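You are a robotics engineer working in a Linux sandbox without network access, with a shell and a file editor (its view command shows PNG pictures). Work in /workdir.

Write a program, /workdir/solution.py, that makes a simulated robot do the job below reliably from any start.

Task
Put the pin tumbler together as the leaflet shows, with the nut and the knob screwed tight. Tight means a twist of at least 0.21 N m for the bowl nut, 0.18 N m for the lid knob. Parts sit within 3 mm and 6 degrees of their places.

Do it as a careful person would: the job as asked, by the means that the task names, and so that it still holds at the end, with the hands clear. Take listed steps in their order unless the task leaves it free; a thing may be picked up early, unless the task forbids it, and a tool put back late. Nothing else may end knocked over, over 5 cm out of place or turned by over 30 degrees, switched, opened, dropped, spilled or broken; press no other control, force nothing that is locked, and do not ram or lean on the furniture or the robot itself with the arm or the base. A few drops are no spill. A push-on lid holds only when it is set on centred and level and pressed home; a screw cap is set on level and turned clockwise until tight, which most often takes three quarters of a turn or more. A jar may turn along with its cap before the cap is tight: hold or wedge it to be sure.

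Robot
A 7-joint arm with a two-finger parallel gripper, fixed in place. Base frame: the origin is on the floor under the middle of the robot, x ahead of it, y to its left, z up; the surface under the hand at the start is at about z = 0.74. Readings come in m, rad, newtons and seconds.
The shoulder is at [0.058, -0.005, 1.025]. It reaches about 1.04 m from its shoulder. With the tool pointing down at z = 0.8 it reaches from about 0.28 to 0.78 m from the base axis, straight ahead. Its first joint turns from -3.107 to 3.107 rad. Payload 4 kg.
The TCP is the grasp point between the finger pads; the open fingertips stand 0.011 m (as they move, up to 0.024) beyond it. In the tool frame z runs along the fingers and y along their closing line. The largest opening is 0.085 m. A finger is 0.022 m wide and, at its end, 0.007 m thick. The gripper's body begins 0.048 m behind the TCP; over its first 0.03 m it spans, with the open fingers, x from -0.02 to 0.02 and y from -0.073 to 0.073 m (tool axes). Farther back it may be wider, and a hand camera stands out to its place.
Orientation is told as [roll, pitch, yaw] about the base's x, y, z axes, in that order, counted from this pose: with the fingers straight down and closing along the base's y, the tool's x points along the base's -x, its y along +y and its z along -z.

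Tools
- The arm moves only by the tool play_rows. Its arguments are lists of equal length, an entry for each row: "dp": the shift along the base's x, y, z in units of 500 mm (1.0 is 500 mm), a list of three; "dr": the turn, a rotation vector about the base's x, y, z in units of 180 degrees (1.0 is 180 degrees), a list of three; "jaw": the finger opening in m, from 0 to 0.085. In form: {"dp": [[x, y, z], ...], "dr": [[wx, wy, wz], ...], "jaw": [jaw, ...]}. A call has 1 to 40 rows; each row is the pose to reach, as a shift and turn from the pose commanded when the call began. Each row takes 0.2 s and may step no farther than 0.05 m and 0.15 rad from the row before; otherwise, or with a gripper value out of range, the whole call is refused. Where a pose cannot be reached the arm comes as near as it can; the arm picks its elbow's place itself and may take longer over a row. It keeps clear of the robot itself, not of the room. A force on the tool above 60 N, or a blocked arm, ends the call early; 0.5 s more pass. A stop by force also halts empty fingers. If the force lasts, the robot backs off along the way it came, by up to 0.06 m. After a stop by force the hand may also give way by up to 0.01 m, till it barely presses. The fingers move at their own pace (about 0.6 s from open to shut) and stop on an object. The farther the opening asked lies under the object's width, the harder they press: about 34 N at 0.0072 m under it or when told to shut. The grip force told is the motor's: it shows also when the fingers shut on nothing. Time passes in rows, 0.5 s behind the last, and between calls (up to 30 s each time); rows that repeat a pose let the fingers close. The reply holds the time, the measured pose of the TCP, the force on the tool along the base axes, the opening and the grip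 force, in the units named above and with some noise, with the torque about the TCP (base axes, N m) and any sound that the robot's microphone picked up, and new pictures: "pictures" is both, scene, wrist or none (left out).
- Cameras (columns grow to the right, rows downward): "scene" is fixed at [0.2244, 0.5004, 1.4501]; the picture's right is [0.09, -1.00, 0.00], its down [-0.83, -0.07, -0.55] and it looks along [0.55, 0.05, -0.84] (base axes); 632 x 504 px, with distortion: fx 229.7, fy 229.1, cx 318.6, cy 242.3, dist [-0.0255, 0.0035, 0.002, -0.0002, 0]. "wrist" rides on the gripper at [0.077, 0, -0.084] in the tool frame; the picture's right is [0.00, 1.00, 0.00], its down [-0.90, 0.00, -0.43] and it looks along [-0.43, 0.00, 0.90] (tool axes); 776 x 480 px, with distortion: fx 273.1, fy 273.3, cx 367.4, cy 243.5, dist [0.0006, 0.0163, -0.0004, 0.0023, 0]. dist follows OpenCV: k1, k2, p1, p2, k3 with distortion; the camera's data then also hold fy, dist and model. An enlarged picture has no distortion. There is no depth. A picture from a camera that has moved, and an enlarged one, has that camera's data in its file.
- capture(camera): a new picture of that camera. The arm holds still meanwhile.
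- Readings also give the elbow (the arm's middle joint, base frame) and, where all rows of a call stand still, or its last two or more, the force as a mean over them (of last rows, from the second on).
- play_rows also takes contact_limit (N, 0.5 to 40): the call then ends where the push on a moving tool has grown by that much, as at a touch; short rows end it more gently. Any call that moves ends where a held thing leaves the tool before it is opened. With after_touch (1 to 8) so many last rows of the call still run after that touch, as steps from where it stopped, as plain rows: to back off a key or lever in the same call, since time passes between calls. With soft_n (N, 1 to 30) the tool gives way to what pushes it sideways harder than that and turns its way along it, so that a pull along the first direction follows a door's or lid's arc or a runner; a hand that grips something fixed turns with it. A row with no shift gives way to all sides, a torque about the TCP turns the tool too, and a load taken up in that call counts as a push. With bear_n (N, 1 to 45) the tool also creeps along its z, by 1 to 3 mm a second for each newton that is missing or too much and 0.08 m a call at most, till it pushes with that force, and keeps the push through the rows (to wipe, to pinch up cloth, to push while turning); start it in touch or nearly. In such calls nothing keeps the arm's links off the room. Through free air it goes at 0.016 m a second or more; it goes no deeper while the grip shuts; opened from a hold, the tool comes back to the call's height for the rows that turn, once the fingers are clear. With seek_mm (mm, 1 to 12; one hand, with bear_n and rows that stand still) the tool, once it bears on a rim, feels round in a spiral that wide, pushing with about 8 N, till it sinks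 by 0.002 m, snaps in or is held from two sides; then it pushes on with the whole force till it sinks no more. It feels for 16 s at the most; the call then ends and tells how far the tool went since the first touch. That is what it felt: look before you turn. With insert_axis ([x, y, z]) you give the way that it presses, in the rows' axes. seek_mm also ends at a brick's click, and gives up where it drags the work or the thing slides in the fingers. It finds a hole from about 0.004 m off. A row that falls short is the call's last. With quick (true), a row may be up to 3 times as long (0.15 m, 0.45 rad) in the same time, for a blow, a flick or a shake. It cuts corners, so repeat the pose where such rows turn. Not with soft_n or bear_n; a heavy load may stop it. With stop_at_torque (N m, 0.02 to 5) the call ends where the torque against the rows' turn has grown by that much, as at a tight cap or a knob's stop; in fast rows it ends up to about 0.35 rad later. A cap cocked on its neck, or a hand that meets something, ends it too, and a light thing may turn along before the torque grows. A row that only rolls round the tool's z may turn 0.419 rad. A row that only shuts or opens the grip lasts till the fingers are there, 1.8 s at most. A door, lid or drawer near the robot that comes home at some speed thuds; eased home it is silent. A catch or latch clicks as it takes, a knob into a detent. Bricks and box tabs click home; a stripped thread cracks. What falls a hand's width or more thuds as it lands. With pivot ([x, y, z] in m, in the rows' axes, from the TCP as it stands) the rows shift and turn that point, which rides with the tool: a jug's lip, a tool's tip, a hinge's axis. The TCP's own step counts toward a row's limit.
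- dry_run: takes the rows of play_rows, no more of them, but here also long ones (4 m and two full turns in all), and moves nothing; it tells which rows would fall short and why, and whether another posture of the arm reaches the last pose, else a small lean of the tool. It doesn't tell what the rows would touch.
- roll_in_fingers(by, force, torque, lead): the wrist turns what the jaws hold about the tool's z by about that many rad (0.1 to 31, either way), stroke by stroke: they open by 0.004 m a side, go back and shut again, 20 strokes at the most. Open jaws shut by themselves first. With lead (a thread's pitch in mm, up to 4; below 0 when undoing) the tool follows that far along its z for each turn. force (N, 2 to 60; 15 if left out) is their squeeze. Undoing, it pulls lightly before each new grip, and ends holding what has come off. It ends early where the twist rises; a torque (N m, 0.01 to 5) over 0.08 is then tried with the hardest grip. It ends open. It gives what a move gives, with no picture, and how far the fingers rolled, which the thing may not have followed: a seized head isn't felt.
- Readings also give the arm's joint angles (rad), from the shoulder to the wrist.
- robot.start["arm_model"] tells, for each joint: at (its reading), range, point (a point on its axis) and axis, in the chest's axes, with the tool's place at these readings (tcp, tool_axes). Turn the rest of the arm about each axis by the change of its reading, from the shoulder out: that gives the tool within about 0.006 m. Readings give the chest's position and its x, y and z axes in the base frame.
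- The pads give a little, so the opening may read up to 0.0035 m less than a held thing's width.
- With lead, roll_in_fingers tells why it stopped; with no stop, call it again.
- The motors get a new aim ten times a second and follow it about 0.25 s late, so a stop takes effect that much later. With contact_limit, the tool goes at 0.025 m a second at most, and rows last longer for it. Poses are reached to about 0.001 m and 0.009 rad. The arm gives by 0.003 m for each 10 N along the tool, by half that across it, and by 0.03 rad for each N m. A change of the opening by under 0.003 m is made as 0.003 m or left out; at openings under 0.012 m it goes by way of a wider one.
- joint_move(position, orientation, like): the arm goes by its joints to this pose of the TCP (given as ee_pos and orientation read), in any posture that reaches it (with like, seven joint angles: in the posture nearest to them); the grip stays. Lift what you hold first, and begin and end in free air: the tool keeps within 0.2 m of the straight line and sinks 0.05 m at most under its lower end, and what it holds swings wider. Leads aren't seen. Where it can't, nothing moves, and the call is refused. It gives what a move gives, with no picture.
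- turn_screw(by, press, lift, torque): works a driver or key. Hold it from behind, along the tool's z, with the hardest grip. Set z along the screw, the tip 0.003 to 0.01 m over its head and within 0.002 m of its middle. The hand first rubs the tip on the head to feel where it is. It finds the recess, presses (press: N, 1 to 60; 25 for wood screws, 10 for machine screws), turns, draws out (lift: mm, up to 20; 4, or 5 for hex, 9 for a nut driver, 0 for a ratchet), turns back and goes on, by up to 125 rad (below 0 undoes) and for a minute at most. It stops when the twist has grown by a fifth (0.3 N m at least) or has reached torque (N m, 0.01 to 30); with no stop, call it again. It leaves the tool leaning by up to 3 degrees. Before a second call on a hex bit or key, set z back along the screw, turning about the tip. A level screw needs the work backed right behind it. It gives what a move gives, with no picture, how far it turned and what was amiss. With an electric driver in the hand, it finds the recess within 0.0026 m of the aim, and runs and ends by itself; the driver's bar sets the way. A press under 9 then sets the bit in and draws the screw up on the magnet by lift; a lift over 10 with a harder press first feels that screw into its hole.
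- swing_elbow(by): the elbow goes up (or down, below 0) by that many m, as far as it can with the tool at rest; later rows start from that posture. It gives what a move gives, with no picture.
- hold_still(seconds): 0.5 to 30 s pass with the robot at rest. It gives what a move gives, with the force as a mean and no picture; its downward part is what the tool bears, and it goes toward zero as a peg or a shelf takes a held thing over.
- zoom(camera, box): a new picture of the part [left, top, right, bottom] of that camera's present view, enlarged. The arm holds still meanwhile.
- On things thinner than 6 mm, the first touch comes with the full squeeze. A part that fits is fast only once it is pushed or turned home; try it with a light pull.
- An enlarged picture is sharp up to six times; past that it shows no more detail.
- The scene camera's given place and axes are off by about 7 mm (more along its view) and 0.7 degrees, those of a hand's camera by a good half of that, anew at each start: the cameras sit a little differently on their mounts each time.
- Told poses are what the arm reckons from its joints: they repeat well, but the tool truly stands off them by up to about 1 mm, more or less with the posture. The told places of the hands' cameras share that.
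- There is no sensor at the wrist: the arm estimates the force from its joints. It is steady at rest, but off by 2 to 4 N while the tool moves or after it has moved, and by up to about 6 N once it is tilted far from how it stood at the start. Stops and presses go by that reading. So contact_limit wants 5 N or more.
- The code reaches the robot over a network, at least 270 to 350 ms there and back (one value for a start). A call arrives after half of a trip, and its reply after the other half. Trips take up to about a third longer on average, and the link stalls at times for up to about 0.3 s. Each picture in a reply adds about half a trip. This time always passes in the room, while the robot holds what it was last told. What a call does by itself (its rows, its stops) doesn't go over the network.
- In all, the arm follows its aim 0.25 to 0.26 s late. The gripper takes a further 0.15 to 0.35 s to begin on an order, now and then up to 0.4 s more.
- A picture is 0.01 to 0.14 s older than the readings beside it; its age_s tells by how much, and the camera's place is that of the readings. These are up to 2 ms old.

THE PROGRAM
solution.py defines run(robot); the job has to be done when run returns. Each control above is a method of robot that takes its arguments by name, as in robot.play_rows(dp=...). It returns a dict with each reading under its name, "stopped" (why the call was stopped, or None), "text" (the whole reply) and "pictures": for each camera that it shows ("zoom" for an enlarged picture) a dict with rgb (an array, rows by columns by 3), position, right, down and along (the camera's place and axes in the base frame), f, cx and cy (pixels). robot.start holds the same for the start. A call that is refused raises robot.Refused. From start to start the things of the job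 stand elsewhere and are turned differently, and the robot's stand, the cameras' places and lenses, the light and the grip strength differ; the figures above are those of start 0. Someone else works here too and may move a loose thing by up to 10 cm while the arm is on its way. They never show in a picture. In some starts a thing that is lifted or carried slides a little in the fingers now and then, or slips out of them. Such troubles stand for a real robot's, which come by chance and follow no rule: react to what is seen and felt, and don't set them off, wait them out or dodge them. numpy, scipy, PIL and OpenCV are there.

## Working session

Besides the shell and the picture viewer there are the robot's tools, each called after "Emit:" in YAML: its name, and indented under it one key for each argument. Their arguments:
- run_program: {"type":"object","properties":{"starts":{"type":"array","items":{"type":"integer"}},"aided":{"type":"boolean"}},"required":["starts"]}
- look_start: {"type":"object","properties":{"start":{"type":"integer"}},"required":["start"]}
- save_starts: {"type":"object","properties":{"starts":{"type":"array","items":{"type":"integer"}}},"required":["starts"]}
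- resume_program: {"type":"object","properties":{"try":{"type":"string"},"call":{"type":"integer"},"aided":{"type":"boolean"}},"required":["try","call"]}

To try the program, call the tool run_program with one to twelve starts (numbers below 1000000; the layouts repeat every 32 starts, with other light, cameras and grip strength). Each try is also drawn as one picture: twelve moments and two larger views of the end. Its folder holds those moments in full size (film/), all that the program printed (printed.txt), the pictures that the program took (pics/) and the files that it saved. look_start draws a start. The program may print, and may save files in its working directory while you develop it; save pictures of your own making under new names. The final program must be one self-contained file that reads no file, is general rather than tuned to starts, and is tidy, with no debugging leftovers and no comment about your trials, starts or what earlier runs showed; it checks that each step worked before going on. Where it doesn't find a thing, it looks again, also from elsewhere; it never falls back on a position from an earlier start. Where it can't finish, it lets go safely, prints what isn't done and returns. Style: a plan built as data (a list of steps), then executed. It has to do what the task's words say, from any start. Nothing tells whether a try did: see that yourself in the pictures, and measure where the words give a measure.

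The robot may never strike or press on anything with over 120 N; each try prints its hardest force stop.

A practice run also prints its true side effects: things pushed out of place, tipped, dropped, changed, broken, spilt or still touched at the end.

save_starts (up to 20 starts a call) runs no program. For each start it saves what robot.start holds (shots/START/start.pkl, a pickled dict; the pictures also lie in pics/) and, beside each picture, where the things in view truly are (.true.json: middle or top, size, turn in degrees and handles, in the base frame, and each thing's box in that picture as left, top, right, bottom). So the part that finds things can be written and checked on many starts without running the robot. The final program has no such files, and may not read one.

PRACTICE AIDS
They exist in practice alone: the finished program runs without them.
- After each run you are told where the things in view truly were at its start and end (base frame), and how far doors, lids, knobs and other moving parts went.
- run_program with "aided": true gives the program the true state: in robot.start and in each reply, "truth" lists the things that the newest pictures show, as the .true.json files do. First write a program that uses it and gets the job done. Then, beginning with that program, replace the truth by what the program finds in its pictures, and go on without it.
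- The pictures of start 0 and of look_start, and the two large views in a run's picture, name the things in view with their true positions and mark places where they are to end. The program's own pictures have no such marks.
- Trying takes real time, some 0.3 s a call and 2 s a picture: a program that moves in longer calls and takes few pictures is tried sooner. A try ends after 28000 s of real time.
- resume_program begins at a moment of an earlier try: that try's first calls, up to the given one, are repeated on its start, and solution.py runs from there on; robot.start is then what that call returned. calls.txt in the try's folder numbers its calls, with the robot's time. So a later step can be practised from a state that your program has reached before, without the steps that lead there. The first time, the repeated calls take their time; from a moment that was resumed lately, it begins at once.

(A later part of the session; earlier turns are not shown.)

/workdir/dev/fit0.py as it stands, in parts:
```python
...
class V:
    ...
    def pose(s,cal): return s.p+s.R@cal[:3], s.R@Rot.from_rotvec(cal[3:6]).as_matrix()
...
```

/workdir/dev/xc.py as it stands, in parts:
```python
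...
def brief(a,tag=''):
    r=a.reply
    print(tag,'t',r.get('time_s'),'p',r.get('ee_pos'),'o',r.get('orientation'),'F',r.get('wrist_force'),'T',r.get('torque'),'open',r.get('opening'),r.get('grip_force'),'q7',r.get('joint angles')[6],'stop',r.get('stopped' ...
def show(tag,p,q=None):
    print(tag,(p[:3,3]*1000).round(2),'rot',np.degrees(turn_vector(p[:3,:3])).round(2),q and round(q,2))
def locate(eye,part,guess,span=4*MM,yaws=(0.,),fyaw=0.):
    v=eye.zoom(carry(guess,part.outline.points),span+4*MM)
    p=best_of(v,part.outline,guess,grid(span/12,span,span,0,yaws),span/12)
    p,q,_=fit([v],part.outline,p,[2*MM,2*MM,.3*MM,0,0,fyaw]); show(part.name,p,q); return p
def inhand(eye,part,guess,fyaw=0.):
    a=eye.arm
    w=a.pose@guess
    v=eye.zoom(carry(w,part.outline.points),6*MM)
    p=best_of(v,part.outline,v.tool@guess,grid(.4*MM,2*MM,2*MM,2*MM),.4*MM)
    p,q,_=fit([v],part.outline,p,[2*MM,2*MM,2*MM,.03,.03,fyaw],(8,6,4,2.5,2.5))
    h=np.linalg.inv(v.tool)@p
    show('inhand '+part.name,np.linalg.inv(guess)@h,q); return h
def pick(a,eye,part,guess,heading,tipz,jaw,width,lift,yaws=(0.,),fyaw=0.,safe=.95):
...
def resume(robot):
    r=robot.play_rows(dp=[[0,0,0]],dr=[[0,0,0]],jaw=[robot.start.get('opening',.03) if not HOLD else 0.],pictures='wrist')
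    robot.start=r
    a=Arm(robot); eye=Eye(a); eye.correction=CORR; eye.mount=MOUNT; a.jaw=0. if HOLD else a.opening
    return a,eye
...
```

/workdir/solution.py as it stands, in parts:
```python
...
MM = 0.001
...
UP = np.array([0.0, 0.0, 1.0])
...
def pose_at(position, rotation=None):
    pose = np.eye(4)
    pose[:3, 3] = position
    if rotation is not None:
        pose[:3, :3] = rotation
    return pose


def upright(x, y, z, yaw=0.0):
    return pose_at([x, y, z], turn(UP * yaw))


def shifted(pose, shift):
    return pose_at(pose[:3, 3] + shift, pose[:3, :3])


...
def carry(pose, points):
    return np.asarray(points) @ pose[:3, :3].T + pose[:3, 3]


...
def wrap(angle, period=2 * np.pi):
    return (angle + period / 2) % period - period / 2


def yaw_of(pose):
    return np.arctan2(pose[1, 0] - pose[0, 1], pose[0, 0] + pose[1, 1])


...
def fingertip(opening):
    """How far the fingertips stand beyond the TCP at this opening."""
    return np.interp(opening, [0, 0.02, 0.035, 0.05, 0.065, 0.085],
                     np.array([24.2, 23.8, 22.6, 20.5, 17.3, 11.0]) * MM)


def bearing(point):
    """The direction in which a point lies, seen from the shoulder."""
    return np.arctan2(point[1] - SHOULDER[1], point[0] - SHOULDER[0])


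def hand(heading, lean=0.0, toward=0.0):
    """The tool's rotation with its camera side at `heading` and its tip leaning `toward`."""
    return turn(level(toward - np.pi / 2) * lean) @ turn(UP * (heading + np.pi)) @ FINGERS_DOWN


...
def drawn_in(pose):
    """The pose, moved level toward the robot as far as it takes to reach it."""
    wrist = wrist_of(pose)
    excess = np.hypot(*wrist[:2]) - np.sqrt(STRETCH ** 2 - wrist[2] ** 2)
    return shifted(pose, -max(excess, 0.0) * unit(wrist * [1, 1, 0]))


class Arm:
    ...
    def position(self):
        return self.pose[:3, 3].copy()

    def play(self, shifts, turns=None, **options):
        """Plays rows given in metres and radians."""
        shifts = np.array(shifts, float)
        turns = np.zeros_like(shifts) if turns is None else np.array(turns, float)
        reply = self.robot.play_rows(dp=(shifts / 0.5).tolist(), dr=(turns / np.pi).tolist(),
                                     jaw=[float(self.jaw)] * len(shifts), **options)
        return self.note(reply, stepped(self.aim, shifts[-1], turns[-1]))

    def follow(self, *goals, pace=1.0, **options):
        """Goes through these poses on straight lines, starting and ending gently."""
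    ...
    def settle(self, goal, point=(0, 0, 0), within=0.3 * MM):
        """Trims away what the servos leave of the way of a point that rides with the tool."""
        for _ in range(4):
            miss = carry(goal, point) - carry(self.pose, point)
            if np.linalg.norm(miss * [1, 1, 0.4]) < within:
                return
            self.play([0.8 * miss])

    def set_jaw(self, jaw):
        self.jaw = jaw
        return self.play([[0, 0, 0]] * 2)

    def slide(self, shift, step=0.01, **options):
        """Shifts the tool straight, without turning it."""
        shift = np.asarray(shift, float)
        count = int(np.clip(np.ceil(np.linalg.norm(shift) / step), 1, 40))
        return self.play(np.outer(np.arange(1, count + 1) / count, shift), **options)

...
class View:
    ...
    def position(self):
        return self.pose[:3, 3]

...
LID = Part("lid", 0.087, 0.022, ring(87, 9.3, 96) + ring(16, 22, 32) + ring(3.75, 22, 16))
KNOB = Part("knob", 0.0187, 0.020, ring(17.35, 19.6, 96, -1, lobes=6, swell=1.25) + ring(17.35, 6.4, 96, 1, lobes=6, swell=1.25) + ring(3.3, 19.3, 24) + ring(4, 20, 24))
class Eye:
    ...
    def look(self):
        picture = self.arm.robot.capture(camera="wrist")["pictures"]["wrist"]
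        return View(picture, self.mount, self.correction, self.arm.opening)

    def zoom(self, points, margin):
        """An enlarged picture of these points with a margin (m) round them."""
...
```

```bash
cd /workdir; cat dev/xc.py; echo -----; cat dev/x1.py; echo -----; cat dev/x2.py; echo ------; cat dev/x3.py; cat dev/mont.py
```

```text
import pickle
np.set_printoptions(precision=4,suppress=True,linewidth=200)
def brief(a,tag=''):
    r=a.reply
    print(tag,'t',r.get('time_s'),'p',r.get('ee_pos'),'o',r.get('orientation'),'F',r.get('wrist_force'),'T',r.get('torque'),'open',r.get('opening'),r.get('grip_force'),'q7',r.get('joint angles')[6],'stop',r.get('stopped'))
def show(tag,p,q=None):
    print(tag,(p[:3,3]*1000).round(2),'rot',np.degrees(turn_vector(p[:3,:3])).round(2),q and round(q,2))
def locate(eye,part,guess,span=4*MM,yaws=(0.,),fyaw=0.):
    v=eye.zoom(carry(guess,part.outline.points),span+4*MM)
    p=best_of(v,part.outline,guess,grid(span/12,span,span,0,yaws),span/12)
    p,q,_=fit([v],part.outline,p,[2*MM,2*MM,.3*MM,0,0,fyaw]); show(part.name,p,q); return p
def inhand(eye,part,guess,fyaw=0.):
    a=eye.arm
    w=a.pose@guess
    v=eye.zoom(carry(w,part.outline.points),6*MM)
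    p=best_of(v,part.outline,v.tool@guess,grid(.4*MM,2*MM,2*MM,2*MM),.4*MM)
    p,q,_=fit([v],part.outline,p,[2*MM,2*MM,2*MM,.03,.03,fyaw],(8,6,4,2.5,2.5))
    h=np.linalg.inv(v.tool)@p
    show('inhand '+part.name,np.linalg.inv(guess)@h,q); return h
def pick(a,eye,part,guess,heading,tipz,jaw,width,lift,yaws=(0.,),fyaw=0.,safe=.95):
    R=hand(heading)
    g=pose_at(guess[:3,3]+UP*(tipz+fingertip(width)),R)
    a.jaw=jaw
    hover=shifted(g,UP*(part.height-tipz+.015))
    a.follow(pose_at([*a.position[:2],safe],a.pose[:3,:3]),pose_at([*g[:2,3],safe],R),hover)
    p=locate(eye,part,guess,yaws=yaws,fyaw=fyaw)
    g=pose_at(p[:3,3]+UP*(tipz+fingertip(width)),R)
    a.follow(g,pace=.5); a.settle(g); brief(a,'at grasp')
    a.set_jaw(0.0); brief(a,'closed')
    h=np.linalg.inv(a.pose)@p
    a.slide(UP*lift); brief(a,'lifted')
    return inhand(eye,part,h,fyaw)
def calibrate(a,eye,c):
    out=bearing(c); vs=[]
    for psi,z in [(0,.89),(-2.0,.89),(0,.97),(2.0,.89)]:
        a.follow(pose_at([c[0],c[1],z],hand(out+psi))); brief(a,'cal')
        vs.append(eye.zoom(carry(upright(*c),BASE.outline.points),.015)); eye.note_mount(dict(position=vs[-1].told[:3,3],right=vs[-1].told[:3,0],down=vs[-1].told[:3,1],along=vs[-1].told[:3,2]))
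    o=ring(80, 47.2, 96, -1, 0.128)
    p,q,corr=fit(vs,o,upright(*c),[5*MM,5*MM,0,0,0,0],(30,20,12,6,3),[5*MM]*3+[.007]*3)
    p,q,c2=fit(vs,BASE.outline,p,[MM,MM,0,0,0,.02],(3,2.5,2.5),[5*MM]*3+[.007]*3)
    eye.correction=corr@c2
    show('base',p,q); show('corr',eye.correction)
    return p

CORR=np.array([[0.999994, 0.001802, -0.002951, -0.002194], [-0.001806, 0.999997, -0.00138, -0.005476], [0.002948, 0.001386, 0.999995, 0.002575], [0.0, 0.0, 0.0, 1.0]])
MOUNT=np.array([[-0.001638, -0.902819, -0.430017, 0.076777], [0.999999, -0.001407, -0.000856, 0.000116], [0.000168, -0.430018, 0.90282, -0.084761], [0.0, 0.0, 0.0, 1.0]])
def resume(robot):
    r=robot.play_rows(dp=[[0,0,0]],dr=[[0,0,0]],jaw=[robot.start.get('opening',.03) if not HOLD else 0.],pictures='wrist')
    robot.start=r
    a=Arm(robot); eye=Eye(a); eye.correction=CORR; eye.mount=MOUNT; a.jaw=0. if HOLD else a.opening
    return a,eye
HOLD=False
-----
import pickle
np.set_printoptions(precision=4,suppress=True,linewidth=200)
def brief(a,tag=''):
    r=a.reply
    print(tag,'t',r.get('time_s'),'p',r.get('ee_pos'),'o',r.get('orientation'),'F',r.get('wrist_force'),'T',r.get('torque'),'open',r.get('opening'),r.get('grip_force'),'q7',r.get('joint angles')[6],'stop',r.get('stopped'))
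def show(tag,p,q=None):
    print(tag,(p[:3,3]*1000).round(2),'rot',np.degrees(turn_vector(p[:3,:3])).round(2),q and round(q,2))
def locate(eye,part,guess,span=4*MM,yaws=(0.,),fyaw=0.):
    v=eye.zoom(carry(guess,part.outline.points),span+4*MM)
    p=best_of(v,part.outline,guess,grid(span/12,span,span,0,yaws),span/12)
    p,q,_=fit([v],part.outline,p,[2*MM,2*MM,.3*MM,0,0,fyaw]); show(part.name,p,q); return p
def inhand(eye,part,guess,fyaw=0.):
    a=eye.arm
    w=a.pose@guess
    v=eye.zoom(carry(w,part.outline.points),6*MM)
    p=best_of(v,part.outline,v.tool@guess,grid(.4*MM,2*MM,2*MM,2*MM),.4*MM)
    p,q,_=fit([v],part.outline,p,[2*MM,2*MM,2*MM,.03,.03,fyaw],(8,6,4,2.5,2.5))
    h=np.linalg.inv(v.tool)@p
    show('inhand '+part.name,np.linalg.inv(guess)@h,q); return h
def pick(a,eye,part,guess,heading,tipz,jaw,width,lift,yaws=(0.,),fyaw=0.,safe=.95):
    R=hand(heading)
    g=pose_at(guess[:3,3]+UP*(tipz+fingertip(width)),R)
    a.jaw=jaw
    hover=shifted(g,UP*(part.height-tipz+.015))
    a.follow(pose_at([*a.position[:2],safe],a.pose[:3,:3]),pose_at([*g[:2,3],safe],R),hover)
    p=locate(eye,part,guess,yaws=yaws,fyaw=fyaw)
    g=pose_at(p[:3,3]+UP*(tipz+fingertip(width)),R)
    a.follow(g,pace=.5); a.settle(g); brief(a,'at grasp')
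    a.set_jaw(0.0); brief(a,'closed')
    h=np.linalg.inv(a.pose)@p
    a.slide(UP*lift); brief(a,'lifted')
    return inhand(eye,part,h,fyaw)
def calibrate(a,eye,c):
    out=bearing(c); vs=[]
    for psi,z in [(0,.89),(-2.0,.89),(0,.97),(2.0,.89)]:
        a.follow(pose_at([c[0],c[1],z],hand(out+psi))); brief(a,'cal')
        vs.append(eye.zoom(carry(upright(*c),BASE.outline.points),.015)); eye.note_mount(dict(position=vs[-1].told[:3,3],right=vs[-1].told[:3,0],down=vs[-1].told[:3,1],along=vs[-1].told[:3,2]))
    o=ring(80, 47.2, 96, -1, 0.128)
    p,q,corr=fit(vs,o,upright(*c),[5*MM,5*MM,0,0,0,0],(30,20,12,6,3),[5*MM]*3+[.007]*3)
    p,q,c2=fit(vs,BASE.outline,p,[MM,MM,0,0,0,.02],(3,2.5,2.5),[5*MM]*3+[.007]*3)
    eye.correction=corr@c2
    show('base',p,q); show('corr',eye.correction)
    return p
def run(robot):
    a=Arm(robot); eye=Eye(a)
    T={}
    for t in robot.start['truth']: T.setdefault(t['name'],[]).append(upright(*t['centre'][:2],t['foot_top_z'][0],np.radians(t['yaw'])))
    c=T['tumbler base'][0][:3,3]
    a.unfold(pose_at([c[0]-.05,c[1]-.05,1.03],hand(bearing(c))))
    base=calibrate(a,eye,c)
    hd=yaw_of(T['spring board'][0])
    for k in range(4):
        h=pick(a,eye,SPRING,T['coil spring'][k],hd,.018,.035,.018,.03,safe=.87)
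        tgt=upright(*carry(base,SEATS[k]+UP*.0518),yaw_of(a.pose@h))
        g=shifted(tgt,UP*.016)@np.linalg.inv(h)
        a.follow(shifted(a.pose,UP*.06),shifted(g,UP*.025),g); brief(a,'over')
        h=inhand(eye,SPRING,h)
        g=shifted(tgt,UP*.016)@np.linalg.inv(h)
        a.settle(g,h[:3,3]); brief(a,'settled'); show('spring at',a.pose@h)
        a.slide(-UP*.019,.003,contact_limit=6); brief(a,'down'); show('spring at',a.pose@h); print(a.reply['text'][:300])
        a.set_jaw(.035); a.slide(UP*.04)
    eye.look()
    d=T['motor deck'][0]@upright(0,0,0,np.pi/4)
    h=pick(a,eye,DECK,d,bearing(d[:3,3]),.113,.03,.006,.03,fyaw=.03)
    eye.look()
    y0=yaw_of(a.pose@h)+bearing(c)-bearing(a.position)
    tgt=upright(*base[:2,3],.792+.038-.028,y0+wrap(yaw_of(base)-y0,np.pi/2))
    g=shifted(tgt,UP*.02)@np.linalg.inv(h)
    a.follow(shifted(a.pose,UP*.08),shifted(g,UP*.03),g); brief(a,'over')
    h=inhand(eye,DECK,h,.03)
    g=shifted(tgt,UP*.02)@np.linalg.inv(h)
    a.settle(g,h[:3,3]); brief(a,'settled'); show('deck at',a.pose@h)
    robot.zoom(camera='scene',box=[320,230,420,310])
    a.slide(-UP*.025,.003,contact_limit=10); brief(a,'down'); show('deck at',a.pose@h)
    a.set_jaw(.03); a.slide(UP*.05)
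    p=locate(eye,DECK,tgt,fyaw=.03)
    pickle.dump(dict(corr=eye.correction,mounts=eye.mounts,base=base,deck=p),open('state.pkl','wb'))
    print('corr',eye.correction.round(6).tolist(),'mount',eye.mount.round(6).tolist())
-----
def run(robot):
    print(list(robot.start))
    a,eye=resume(robot)
    c=np.array([.5447,.3743,.74]); out=bearing(c)
    # servo test
    g=pose_at([c[0],c[1],1.0],hand(out)); a.follow(g); p0=a.position; R0=a.pose[:3,:3]; cum=np.zeros(3)
    rad,tan=level(out),level(out+np.pi/2)
    for d,n in [(-UP*2,2),(tan*.4,5),(-tan*.4,6),(rad*.4,5),(-rad*.4,6),(-UP*2,2)]:
        for k in range(n):
            a.play([d*MM]); cum+=d; m=(a.position-p0)*1000
            print('cmd',np.array([cum@rad,cum@tan,cum[2]]).round(2),'meas',np.array([m@rad,m@tan,m[2]]).round(2),'rot',(turn_vector(a.pose[:3,:3]@R0.T)*1000).round(0),a.reply['joint angles'])
    # rod from above
    R=hand(out); a.follow(pose_at(np.array([c[0],c[1],.985])-R@[.077,0,0],R))
    eye.zoom(carry(upright(c[0],c[1],.80),DECK.outline.points),.005)
    eye.zoom(np.array([[c[0],c[1],.95]]),.012)
    # bowl by the rim
    b=upright(.424,.661,.74); ob=bearing(b[:3,3])
    R=hand(ob-np.pi/2); a.jaw=.03
    g=pose_at(b[:3,3]-level(ob)*.0832+UP*(.084-.030+fingertip(.004)),R)
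    a.follow(shifted(a.pose,UP*.01),pose_at([*g[:2,3],.99],R),shifted(g,UP*.045)); brief(a,'hover')
    eye.look()
    b=locate(eye,BOWL,b)
    g=pose_at(b[:3,3]-level(ob)*.0832+UP*(.084-.030+fingertip(.004)),R)
    a.follow(g,pace=.5); brief(a,'at'); a.set_jaw(0.); brief(a,'closed')
    h=np.linalg.inv(a.pose)@b
    a.slide(UP*.03); brief(a,'lifted')
    h=inhand(eye,BOWL,h); eye.look()
    y0=yaw_of(a.pose@h)+out-ob
    tgt=upright(c[0],c[1],.8325,y0)
    g=shifted(tgt,UP*.126)@np.linalg.inv(h)
    a.follow(drawn_in(pose_at([*a.position[:2],g[2,3]+.005],a.pose[:3,:3])),shifted(g,UP*.005),g,pace=.7); brief(a,'over')
    h=inhand(eye,BOWL,h)
    g=shifted(tgt,UP*.123)@np.linalg.inv(h); a.follow(g); show('bowl at',a.pose@h)
    a.slide(-UP*.128,.005,contact_limit=8); brief(a,'down'); show('bowl at',a.pose@h); print(a.reply['text'])
    h=inhand(eye,BOWL,h)
    a.set_jaw(.025); a.slide(UP*.05)
    locate(eye,BOWL,tgt)
    R=hand(out); a.follow(pose_at([*a.position[:2],.99],a.pose[:3,:3]),pose_at(np.array([c[0],c[1],.985])-R@[.077,0,0],R))
    locate(eye,BOWL,tgt)
    eye.zoom(np.array([[c[0],c[1],.95]]),.012)
------
def run(robot):
    a,eye=resume(robot)
    c=np.array([.5446,.3740,.74]); out=bearing(c)
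    hd=np.radians(-43)
    h=pick(a,eye,WASHER,upright(.592,.122,.754),hd,-.003,.048,.032,.03,safe=.99)
    eye.look()
    tgt=upright(c[0],c[1],.894,yaw_of(a.pose@h))
    g=shifted(tgt,UP*.061)@np.linalg.inv(h)
    a.follow(pose_at([*a.position[:2],g[2,3]+.01],a.pose[:3,:3]),shifted(g,UP*.01),g); brief(a,'over')
    h=inhand(eye,WASHER,h)
    g=shifted(tgt,UP*.061)@np.linalg.inv(h); a.settle(g,h[:3,3]); show('washer at',a.pose@h)
    a.slide(-UP*.066,.004,contact_limit=6); brief(a,'down'); show('washer at',a.pose@h)
    h=inhand(eye,WASHER,h); show('washer at',a.pose@h)
    a.set_jaw(.046); a.slide(UP*.02)
    locate(eye,WASHER,tgt)
    h=pick(a,eye,NUT,upright(.640,.077,.748),hd,.002,.048,.031,.03,safe=.99)
    tgt=upright(c[0],c[1],.899,yaw_of(a.pose@h))
    g=shifted(tgt,UP*.056)@np.linalg.inv(h)
    a.follow(pose_at([*a.position[:2],g[2,3]+.01],a.pose[:3,:3]),shifted(g,UP*.01),g); brief(a,'over')
    h=inhand(eye,NUT,h)
    g=shifted(tgt,UP*.056)@np.linalg.inv(h); a.settle(g,h[:3,3]); show('nut at',a.pose@h)
    a.slide(-UP*.055,.004,contact_limit=6); brief(a,'down'); show('nut at',a.pose@h); print(a.reply['text'])
    h=inhand(eye,NUT,h); show('nut at',a.pose@h)
    for k in range(5):
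        r=a.note(robot.roll_in_fingers(by=18.85,force=20,torque=.3,lead=1.5)); print(r['text'])
        a.jaw=a.opening
        v=eye.zoom(carry(upright(c[0],c[1],.9),NUT.outline.points),.015)
        print([t for t in robot.capture(camera='wrist')['truth'] if 'nut' in t['name']])
        if r['stopped'] or 'twist' in r['text']: break
import sys
from PIL import Image
out=sys.argv[1]; cols=int(sys.argv[2]); sc=float(sys.argv[3]); fs=sys.argv[4:]
from PIL import ImageDraw
ims=[Image.open(f).convert('RGB') for f in fs]
ims=[i.resize((int(i.width*sc),int(i.height*sc)),Image.LANCZOS) for i in ims]
W=max(i.width for i in ims); H=max(i.height for i in ims)
m=Image.new('RGB',(W*cols,H*((len(ims)+cols-1)//cols)))
for k,i in enumerate(ims):
    ImageDraw.Draw(i).text((3,3),fs[k].split('/')[-1],fill=(255,255,0))
    m.paste(i,((k%cols)*W,(k//cols)*H))
m.save(out)
```

```bash
cd /workdir; ls runs/007_start0 runs/007_start0/pics; cat runs/007_start0/printed.txt | cut -c1-400; tail -20 runs/007_start0/calls.txt
```

```text
runs/007_start0:
calls.txt
film
film.png
pics
printed.txt
solution.py

runs/007_start0/pics:
179_wrist.json
179_wrist.png
181_zoom.json
181_zoom.png
186_zoom.json
186_zoom.png
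187_wrist.json
187_wrist.png
189_zoom.json
189_zoom.png
196_zoom.json
196_zoom.png
199_zoom.json
199_zoom.png
202_zoom.json
202_zoom.png
210_zoom.json
210_zoom.png
213_zoom.json
213_zoom.png
219_zoom.json
219_zoom.png
222_zoom.json
222_zoom.png
223_wrist.json
223_wrist.png
226_zoom.json
226_zoom.png
227_wrist.json
227_wrist.png
230_zoom.json
230_zoom.png
231_wrist.json
231_wrist.png
washer [591.91 120.73 753.89] rot [0. 0. 0.] 0.82
at grasp t 225.7 p [0.592, 0.121, 0.7737] o [-0.004, -0.005, 2.395] F [0.5, 0.5, 0.0] T [-0.06, -0.05, 0.1] open 0.048 0.1 q7 -0.691 stop None
closed t 227.9 p [0.5922, 0.1211, 0.7737] o [0.0, 0.0, 2.393] F [0.4, 1.2, 0.3] T [-0.07, 0.01, -0.15] open 0.032 33.1 q7 -0.7 stop None
lifted t 229.3 p [0.5923, 0.1211, 0.8042] o [0.0, 0.0, 2.393] F [0.7, 0.8, 1.5] T [-0.05, -0.3, -0.17] open 0.032 33.9 q7 -0.7 stop None
inhand washer [-0.46  0.69  0.15] rot [-0.79  0.67  0.  ] 0.71
over t 234.0 p [0.545, 0.3731, 0.9748] o [-0.014, -0.005, 2.393] F [0.4, 0.6, 0.9] T [0.01, -0.11, 0.07] open 0.032 33.4 q7 -1.237 stop None
inhand washer [-0.01  0.02  0.01] rot [-0.03  0.08 -0.  ] 0.71
washer at [544.96 373.61 954.75] rot [-0.04  0.41 -0.11] None
down t 243.3 p [0.5455, 0.3739, 0.9136] o [-0.016, -0.005, 2.391] F [0.7, 0.7, -0.2] T [0.06, 0.07, 0.31] open 0.032 33.5 q7 -1.218 stop stopped in row 17: the force on the tool changed by as much as was asked; the commanded pose now lies on the row's line, as far along as the tool got
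washer at [544.88 374.54 893.95] rot [ 0.04  0.33 -0.11] None
inhand washer [ 0.01  0.01 -0.02] rot [-0.12 -0.15  0.  ] 0.72
washer at [544.89 374.54 893.93] rot [-0.08  0.18 -0.11] None
washer [545.06 374.22 893.89] rot [0. 0. 0.] 0.81
nut [639.21  76.79 747.89] rot [0. 0. 0.] 0.54
at grasp t 257.7 p [0.6392, 0.076, 0.7732] o [0.002, 0.0, 2.393] F [1.8, 0.6, 1.3] T [-0.02, 0.18, -0.02] open 0.0467 0.1 q7 -0.634 stop None
closed t 259.4 p [0.6384, 0.0763, 0.773] o [0.0, 0.0, 2.393] F [1.4, 0.9, 0.6] T [0.05, 0.09, -0.06] open 0.0317 33.6 q7 -0.634 stop None
lifted t 260.8 p [0.6392, 0.0764, 0.803] o [0.0, 0.002, 2.394] F [1.2, 0.7, -1.4] T [-0.08, 0.1, -0.08] open 0.0317 34.4 q7 -0.646 stop None
inhand nut [-1.61  0.09 -0.36] rot [ 0.43 -0.67  0.  ] 0.52
over t 265.2 p [0.5453, 0.374, 0.9798] o [0.009, -0.003, 2.393] F [1.4, 0.4, -0.7] T [0.0, -0.01, -0.01] open 0.0317 33.5 q7 -1.257 stop None
inhand nut [-0.01  0.01  0.01] rot [-0.07  0.14  0.  ] 0.53
nut at [544.27 373.98 955.05] rot [ 0.1  -0.05  0.  ] None
down t 273.7 p [0.5454, 0.374, 0.9331] o [0.009, -0.003, 2.393] F [1.0, 0.2, 0.1] T [-0.07, 0.25, 0.06] open 0.0317 33.7 q7 -1.243 stop stopped in row 14: the force on the tool changed by as much as was asked; the commanded pose now lies on the row's line, as far along as the tool got
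nut at [544.37 374.48 907.65] rot [ 0.1  -0.05  0.  ] None
time_s: 273.7
ee_pos: [0.5454, 0.374, 0.9331]
orientation: [0.009, -0.003, 2.393]
wrist_force: [1.0, 0.2, 0.1]
torque: [-0.07, 0.25, 0.06]
opening: 0.0317
grip_force: 33.7
joint angles: [0.813, 0.834, 0.38, 0.977, -0.284, 1.384, -1.243]
elbow: [0.28, 0.224, 1.305]
joints allow a turn about the tool's z of: [2.094, -4.712]
chest position: [-0.0002, -0.0, 1.0248]
chest axes: [[1.0, 0.0, 0.0], [0.0, 1.0, 0.0], [0.0, 0.0, 1.0]]
stopped in row 14: the force on the tool changed by as much as was asked; the commanded pose now lies on the row's line, as far along as the tool got
inhand nut [-0.52  0.64 -0.58] rot [0.58 0.29 0.  ] 0.6
nut at [543.85 375.12 907.07] rot [0.67 0.24 0.  ] None
time_s: 336.4
ee_pos: [0.545, 0.3736, 0.9307]
orientation: [0.012, 0.009, 0.647]
wrist_force: [0.2, 1.6, 0.2]
mean force: [0.14, 1.33, 0.23]
torque: [-0.1, 0.12, -0.05]
opening: 0.0477
grip_force: 0.1
joint angles: [0.878, 0.855, 0.553, 0.99, -0.424, 1.405, -2.908]
elbow: [0.269, 0.2421, 1.2979]
chest position: [-0.0002, -0.0, 1.0248]
chest axes: [[1.0, 0.0, 0.0], [0.0, 1.0, 0.0], [0.0, 0.0, 1.0]]
fingers rolled: 14.312
strokes: 6
[{'name': 'bowl nut', 'centre': [0.545, 0.374, 0.91], 'size': [0.032, 0.032, 0.011], 'yaw': -143.0, 'tilt': 0, 'foot_top_z': [0.905, 0.916]}]
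time_s: 397.9
ee_pos: [0.5454, 0.3745, 0.9286]
orientation: [0.012, 0.005, 0.819]
wrist_force: [0.8, 0.3, -0.4]
mean force: [0.92, 0.38, -0.51]
torque: [-0.03, 0.05, -0.04]
opening: 0.0477
grip_force: 0.1
joint angles: [0.86, 0.852, 0.504, 0.99, -0.389, 1.391, -2.756]
elbow: [0.273, 0.2369, 1.3001]
chest position: [-0.0002, -0.0, 1.0248]
chest axes: [[1.0, 0.0, 0.0], [0.0, 1.0, 0.0], [0.0, 0.0, 1.0]]
fingers rolled: 12.392
strokes: 5
[{'name': 'bowl nut', 'centre': [0.545, 0.375, 0.907], 'size': [0.032, 0.032, 0.011], 'yaw': -130.0, 'tilt': 0, 'foot_top_z': [0.902, 0.913]}]
time_s: 466.4
ee_pos: [0.5451, 0.3744, 0.9262]
orientation: [-0.007, -0.025, 2.967]
wrist_force: [-0.1, 1.1, 0.4]
mean force: [-0.48, 1.06, 0.46]
torque: [-0.09, 0.09, -0.12]
opening: 0.048
grip_force: 0.0
joint angles: [0.656, 0.831, 0.03, 0.974, -0.045, 1.349, -0.801]
elbow: [0.3089, 0.1849, 1.309]
chest position: [-0.0002, -0.0, 1.0248]
chest axes: [[1.0, 0.0, 0.0], [0.0, 1.0, 0.0], [0.0, 0.0, 1.0]]
fingers rolled: 10.996
strokes: 6
stopped: the twist at the wrist rose to the torque asked for
[{'name': 'bowl nut', 'centre': [0.544, 0.375, 0.904], 'size': [0.032, 0.032, 0.011], 'yaw': -53.0, 'tilt': 0, 'foot_top_z': [0.899, 0.91]}]
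173 259.4 s play_rows
174 260.8 s play_rows
175 261.1 s zoom
176 265.2 s play_rows
177 265.6 s zoom
178 266.9 s play_rows
179 267.9 s play_rows
180 268.9 s play_rows
181 269.9 s play_rows
182 273.7 s play_rows
183 274.1 s zoom
184 336.4 s roll_in_fingers
185 336.7 s zoom
186 337.2 s capture
187 397.9 s roll_in_fingers
188 398.3 s zoom
189 398.8 s capture
190 466.4 s roll_in_fingers
191 466.8 s zoom
192 467.3 s capture
```

View /workdir/pics/a.png

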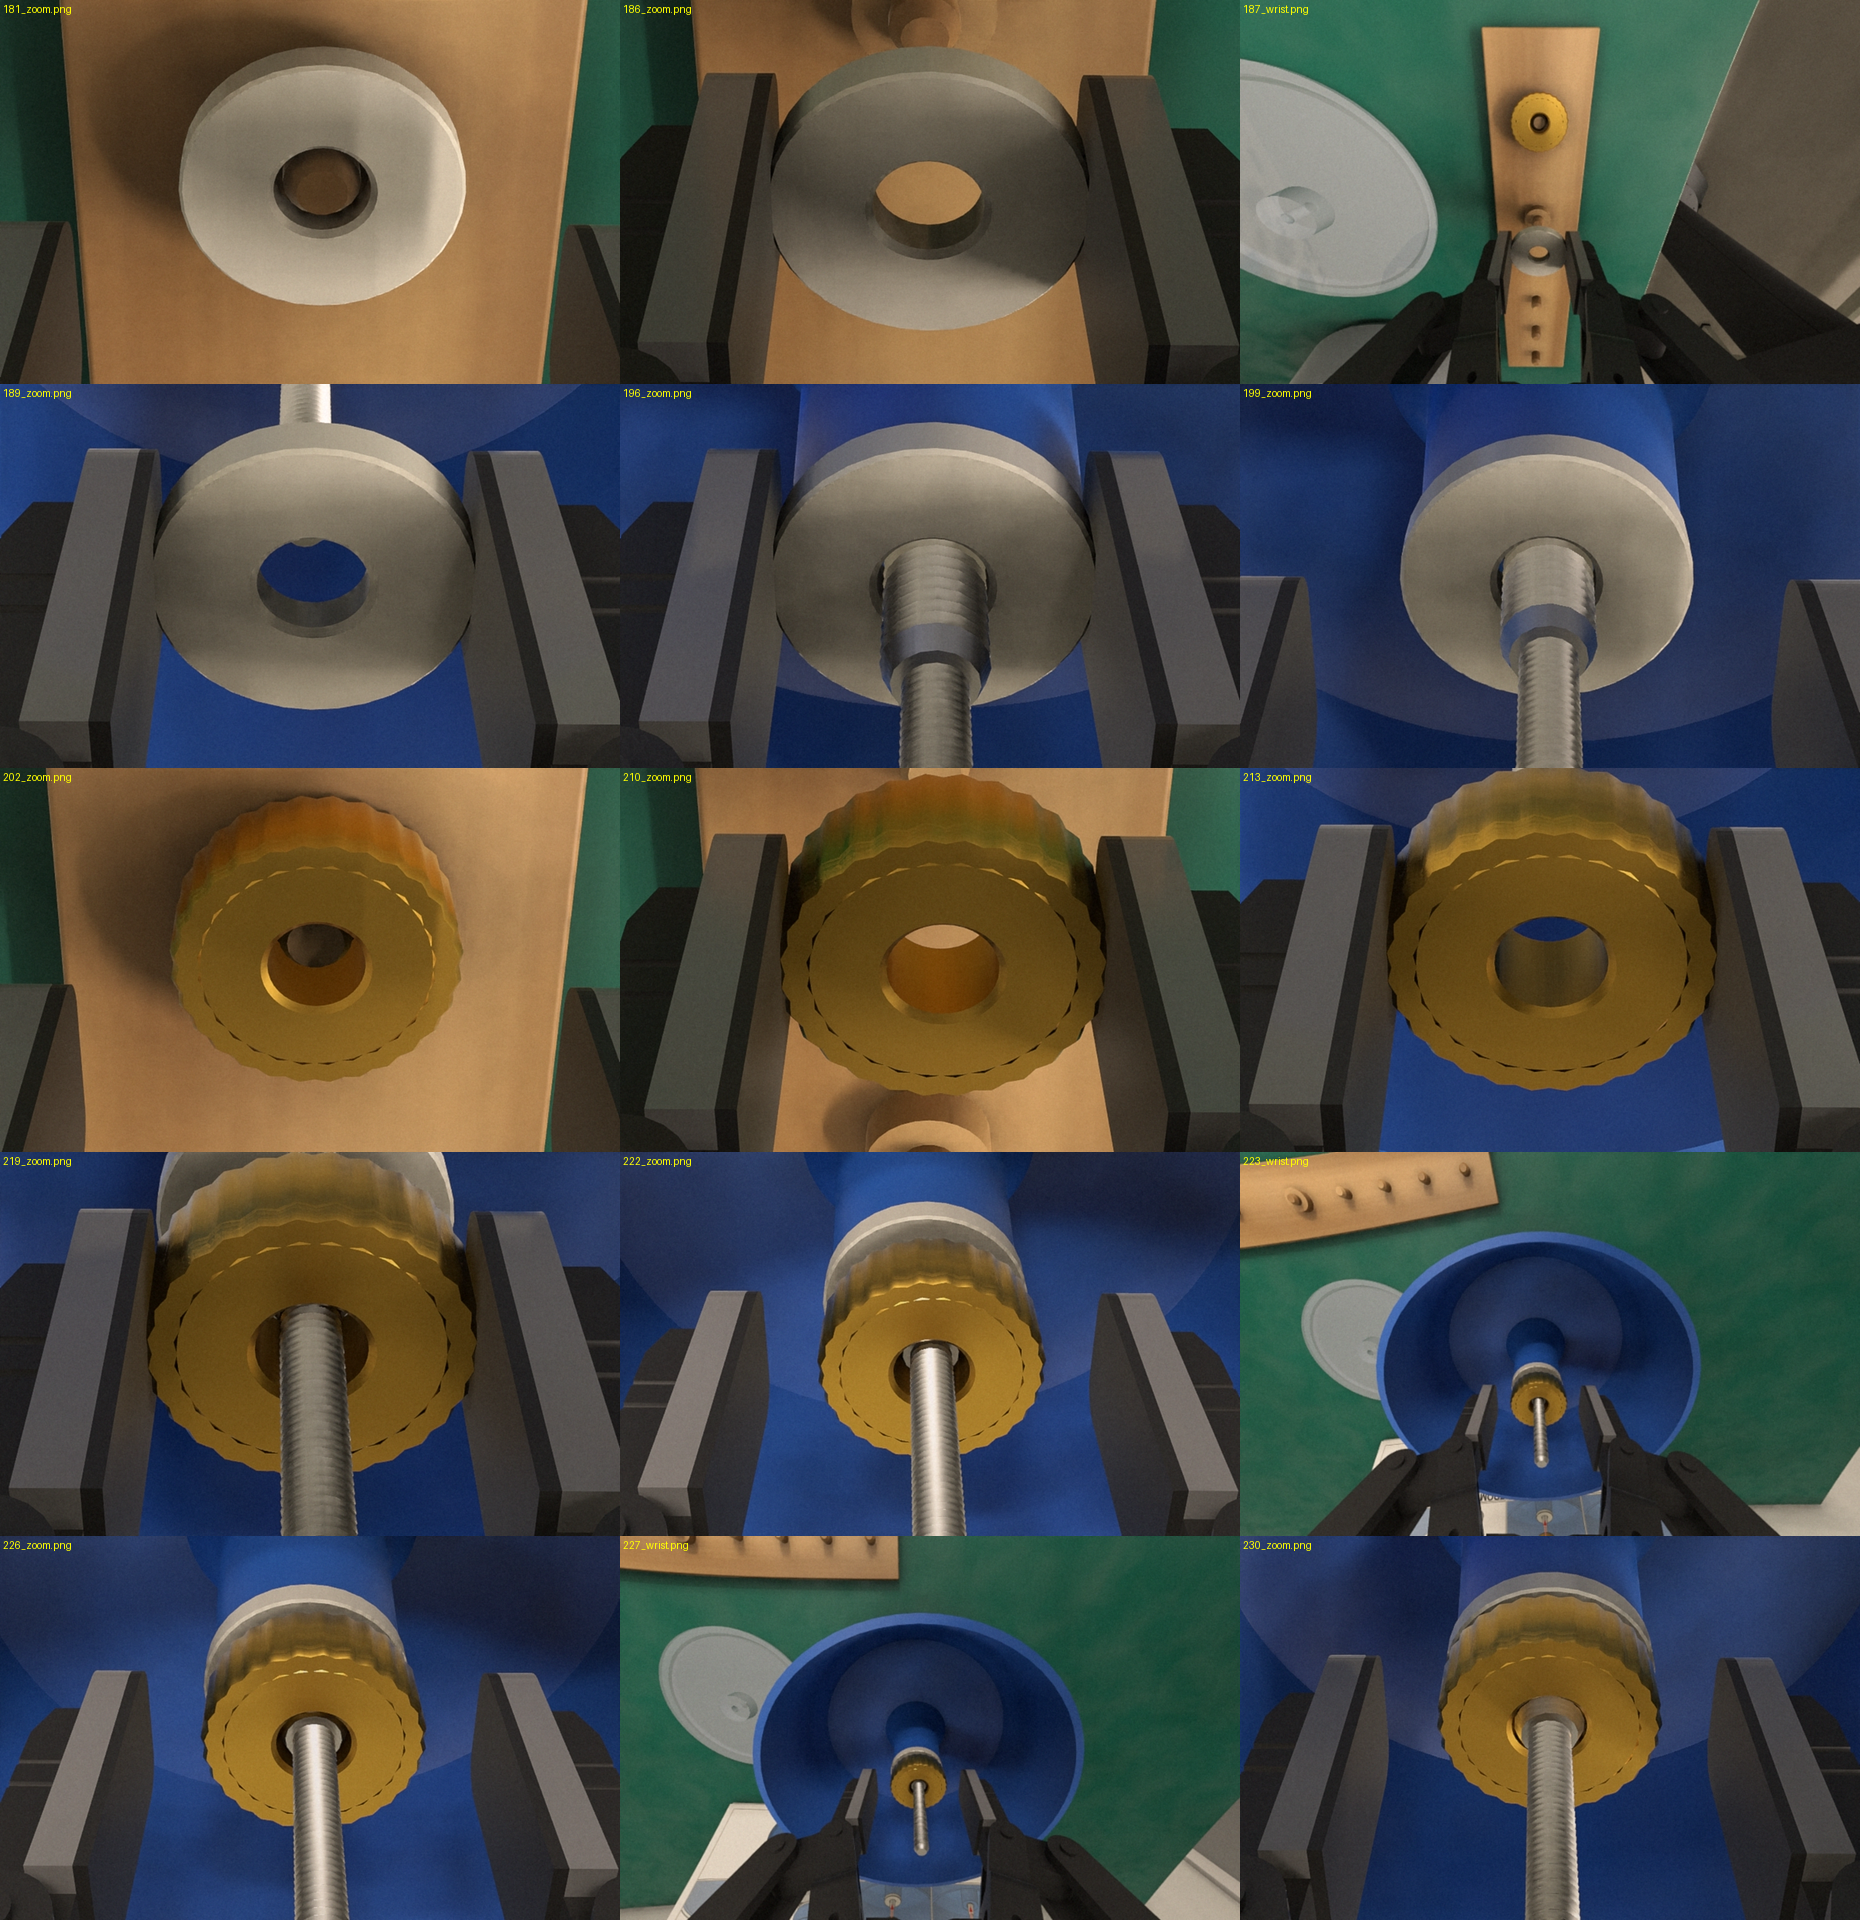

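View /workdir/start0/pics/000_wrist.png

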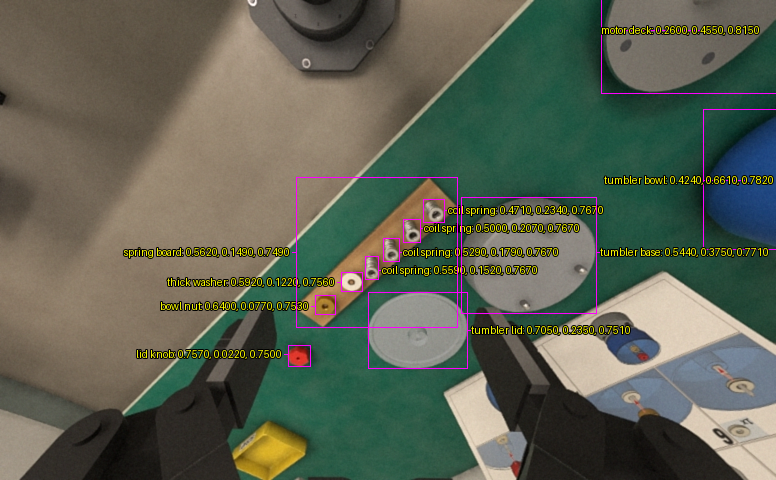

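```bash
cd /workdir; cat > dev/x4.py <<'EOF'
def run(robot):
    a,eye=resume(robot)
    c=np.array([.5446,.3740,.74]); out=bearing(c)
    a.slide(UP*.06)
    R=hand(out); a.follow(pose_at(np.array([c[0],c[1],.995])-R@[.077,0,0],R))
    eye.zoom(np.array([[c[0],c[1],.95]]),.012)
    l=upright(.705,.235,.74); hd=bearing(l[:3,3])
    h=pick(a,eye,LID,l,hd,.0115,.05,.032,.03,safe=1.0)
    eye.look()
    tgt=upright(c[0],c[1],.910,yaw_of(a.pose@h)+out-hd)
    g=shifted(tgt,UP*.046)@np.linalg.inv(h)
    a.follow(pose_at([*a.position[:2],g[2,3]+.01],a.pose[:3,:3]),shifted(g,UP*.01),g); brief(a,'over')
    h=inhand(eye,LID,h)
    eye.zoom(carry(a.pose@h,[[0,0,.02]]),.03)
    g=shifted(tgt,UP*.046)@np.linalg.inv(h); a.settle(g,h[:3,3]); show('lid at',a.pose@h)
    a.slide(-UP*.052,.004,contact_limit=6); brief(a,'down'); show('lid at',a.pose@h)
    h=inhand(eye,LID,h); show('lid at',a.pose@h)
    a.set_jaw(.048); a.slide(UP*.035)
    locate(eye,LID,tgt)
    print([t for t in robot.capture(camera='wrist')['truth'] if 'lid' in t['name']])
    k=upright(.757,.022,.74); hd=bearing(k[:3,3]); R=hand(hd); a.jaw=.055
    a.follow(shifted(a.pose,UP*.01),drawn_in(pose_at([.757,.022,.99],R)),pose_at([.757,.022,.80],R))
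    k=locate(eye,KNOB,k,yaws=np.arange(12)*np.pi/36,fyaw=.05)
    # pads across the valleys: the closing line lies half a lobe from a lobe
    hd=hd+wrap(yaw_of(k)-hd,np.pi/3); R=hand(hd)
    g=pose_at(k[:3,3]+UP*(.006+fingertip(.034)),R)
    a.follow(g,pace=.5); a.settle(g); brief(a,'at grasp'); a.set_jaw(0.); brief(a,'closed')
    h=np.linalg.inv(a.pose)@k
    a.slide(UP*.03); h=inhand(eye,KNOB,h,.05)
    tgt=upright(c[0],c[1],.955,yaw_of(a.pose@h)+out-hd)
    g=tgt@np.linalg.inv(h)
    a.follow(drawn_in(pose_at([*a.position[:2],g[2,3]+.01],a.pose[:3,:3])),shifted(g,UP*.01),g); brief(a,'over')
    h=inhand(eye,KNOB,h,.05)
    g=tgt@np.linalg.inv(h); a.settle(g,h[:3,3]); show('knob at',a.pose@h)
    a.slide(-UP*.024,.002,contact_limit=6); brief(a,'down'); show('knob at',a.pose@h)
    h=inhand(eye,KNOB,h,.05); show('knob at',a.pose@h)
    def roll(by,sink=0.,**o):
        n=int(np.ceil(abs(by)/.41)); f=np.arange(1,n+1)/n; z=a.aim[:3,2]
        return a.play(np.outer(f,z*sink),np.outer(f,z*by),**o)
    for s in range(3):
        room=a.reply['joints allow a turn about the tool\'s z of']; print(room)
        by=min(a.reply['joint angles'][6]+2.9,5.3)
        try: roll(by,by/2/np.pi*MM,stop_at_torque=.3)
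        except robot.Refused as e:
            print('refused',e); roll(by,stop_at_torque=.3)
        brief(a,'turned %.2f'%by)
        a.set_jaw(.05); brief(a,'open')
        print([t for t in robot.capture(camera='wrist')['truth'] if 'knob' in t['name']])
        roll(-5*np.pi/3 if a.reply['joint angles'][6]+5*np.pi/3<3 else -4*np.pi/3); brief(a,'back')
        a.set_jaw(0.); brief(a,'shut')
EOF
cat src/[1-4]*.py dev/xc.py dev/x4.py > solution.py
```

```text
(no output)
```

Emit:
resume_program:
  try: "007_start0"
  call: 190
  aided: true

```text
start 0: the program ran to its end; ended at 573 s after 57 calls; force stops 0; side effects: vt knob is still touched; picture: runs/008_start0/film.png
truly, at the start (base frame, m): coil spring middle [0.471, 0.234, 0.767], turned -43.0 degrees; coil spring middle [0.5, 0.207, 0.767], turned -43.0 degrees; coil spring middle [0.529, 0.179, 0.767], turned -43.0 degrees; coil spring middle [0.559, 0.152, 0.767], turned -43.0 degrees; motor deck middle [0.26, 0.455, 0.815], turned -10.0 degrees; tumbler bowl middle [0.424, 0.661, 0.782], turned -6.0 degrees; thick washer middle [0.592, 0.122, 0.756], turned -43.0 degrees; tumbler lid middle [0.705, 0.235, 0.751], turned -47.0 degrees; bowl nut middle [0.64, 0.077, 0.753], turned -43.0 degrees; lid knob middle [0.757, 0.022, 0.75], turned 5.0 degrees; spring board middle [0.562, 0.149, 0.749], turned -43.0 degrees; tumbler base middle [0.544, 0.375, 0.771], turned -45.0 degrees
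truly, at the end (base frame, m): motor deck middle [0.545, 0.375, 0.875], turned -46.0 degrees; tumbler bowl middle [0.545, 0.375, 0.874], turned -31.0 degrees; thick washer middle [0.545, 0.375, 0.896], turned -44.0 degrees; tumbler lid middle [0.544, 0.374, 0.921], turned -29.0 degrees; bowl nut middle [0.545, 0.375, 0.904], turned -53.0 degrees; lid knob middle [0.545, 0.375, 0.944], turned 74.0 degrees; tumbler base middle [0.544, 0.375, 0.771], turned -45.0 degrees; leaflet middle [0.792, 0.521, 0.873], turned -46.0 degrees; spring board middle [0.562, 0.149, 0.749], turned -43.0 degrees
e on the tool changed by as much as was asked; the commanded pose now lies on the row's line, as far along as the tool got
knob at [544.27 373.82 935.09] rot [ 0.07 -0.08 37.8 ] None
inhand knob [-0.08  0.02  0.12] rot [0.1  1.06 0.13] 0.92
knob at [544.2  373.79 935.21] rot [-0.18  0.98 37.93] None
[3.491, -3.316]
turned 2.92 t 534.2 p [0.5452, 0.374, 0.9638] o [0.018, -0.024, 0.878] F [0.9, -0.2, -1.1] T [0.07, -0.08, 0.01] open 0.0358 33.2 q7 -2.466 stop None
open t 535.8 p [0.5452, 0.374, 0.9638] o [0.018, -0.022, 0.878] F [0.6, 0.5, -0.6] T [0.12, 0.11, -0.02] open 0.0499 0.1 q7 -2.468 stop None
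[{'name': 'lid knob', 'centre': [0.544, 0.374, 0.945], 'size': [0.036, 0.036, 0.02], 'yaw': -129.0, 'tilt': 0, 'foot_top_z': [0.935, 0.955]}]
back t 541.7 p [0.5451, 0.374, 0.964] o [0.033, 0.007, -0.167] F [-0.1, 1.0, -0.3] T [-0.11, -0.05, 0.03] open 0.0499 0.1 q7 1.881 stop None
shut t 543.9 p [0.545, 0.3736, 0.9639] o [0.03, 0.007, -0.173] F [0.2, 0.8, -0.2] T [-0.09, 0.04, -0.05] open 0.0365 33.6 q7 1.878 stop None
[5.411, -1.222]
turned 4.78 t 549.5 p [0.5451, 0.3738, 0.9624] o [0.005, -0.03, 1.333] F [-0.1, 1.1, -0.1] T [-0.12, -0.19, -0.08] open 0.0358 34.0 q7 -2.018 stop None
open t 551.9 p [0.545, 0.3743, 0.9633] o [0.014, -0.026, 1.334] F [-0.7, -0.2, 0.4] T [0.15, -0.17, -0.21] open 0.0499 0.0 q7 -2.025 stop None
[{'name': 'lid knob', 'centre': [0.545, 0.375, 0.945], 'size': [0.036, 0.036, 0.02], 'yaw': -42.0, 'tilt': 0, 'foot_top_z': [0.935, 0.955]}]
back t 556.9 p [0.5449, 0.3741, 0.9636] o [0.024, 0.021, -0.754] F [0.2, 0.5, -0.6] T [0.17, 0.01, -0.01] open 0.0499 0.1 q7 1.363 stop None
shut t 559.2 p [0.5448, 0.3743, 0.9633] o [0.023, 0.021, -0.757] F [0.9, 0.6, -0.6] T [0.16, 0.1, 0.02] open 0.0365 33.6 q7 1.361 stop None
[4.887, -1.745]
turned 4.26 t 564.4 p [0.545, 0.3739, 0.9616] o [0.005, -0.032, 1.262] F [-0.5, 1.0, 0.2] T [-0.09, -0.21, 0.05] open 0.0358 33.0 q7 -2.115 stop None
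open t 566.8 p [0.5443, 0.3735, 0.9623] o [0.011, -0.03, 1.262] F [-0.4, 1.6, -0.5] T [-0.2, -0.08, -0.14] open 0.0499 0.0 q7 -2.117 stop None
[{'name': 'lid knob', 'centre': [0.545, 0.375, 0.944], 'size': [0.036, 0.036, 0.02], 'yaw': 74.0, 'tilt': 0, 'foot_top_z': [0.934, 0.954]}]
back t 571.7 p [0.5445, 0.3739, 0.9623] o [0.023, 0.023, -0.831] F [-0.8, 0.3, -1.0] T [-0.05, -0.17, -0.16] open 0.0499 0.0 q7 1.276 stop None
shut t 573.3 p [0.5452, 0.3741, 0.9625] o [0.023, 0.023, -0.831] F [0.7, 1.3, 0.2] T [0.01, -0.17, -0.11] open 0.0365 33.8 q7 1.278 stop None
```

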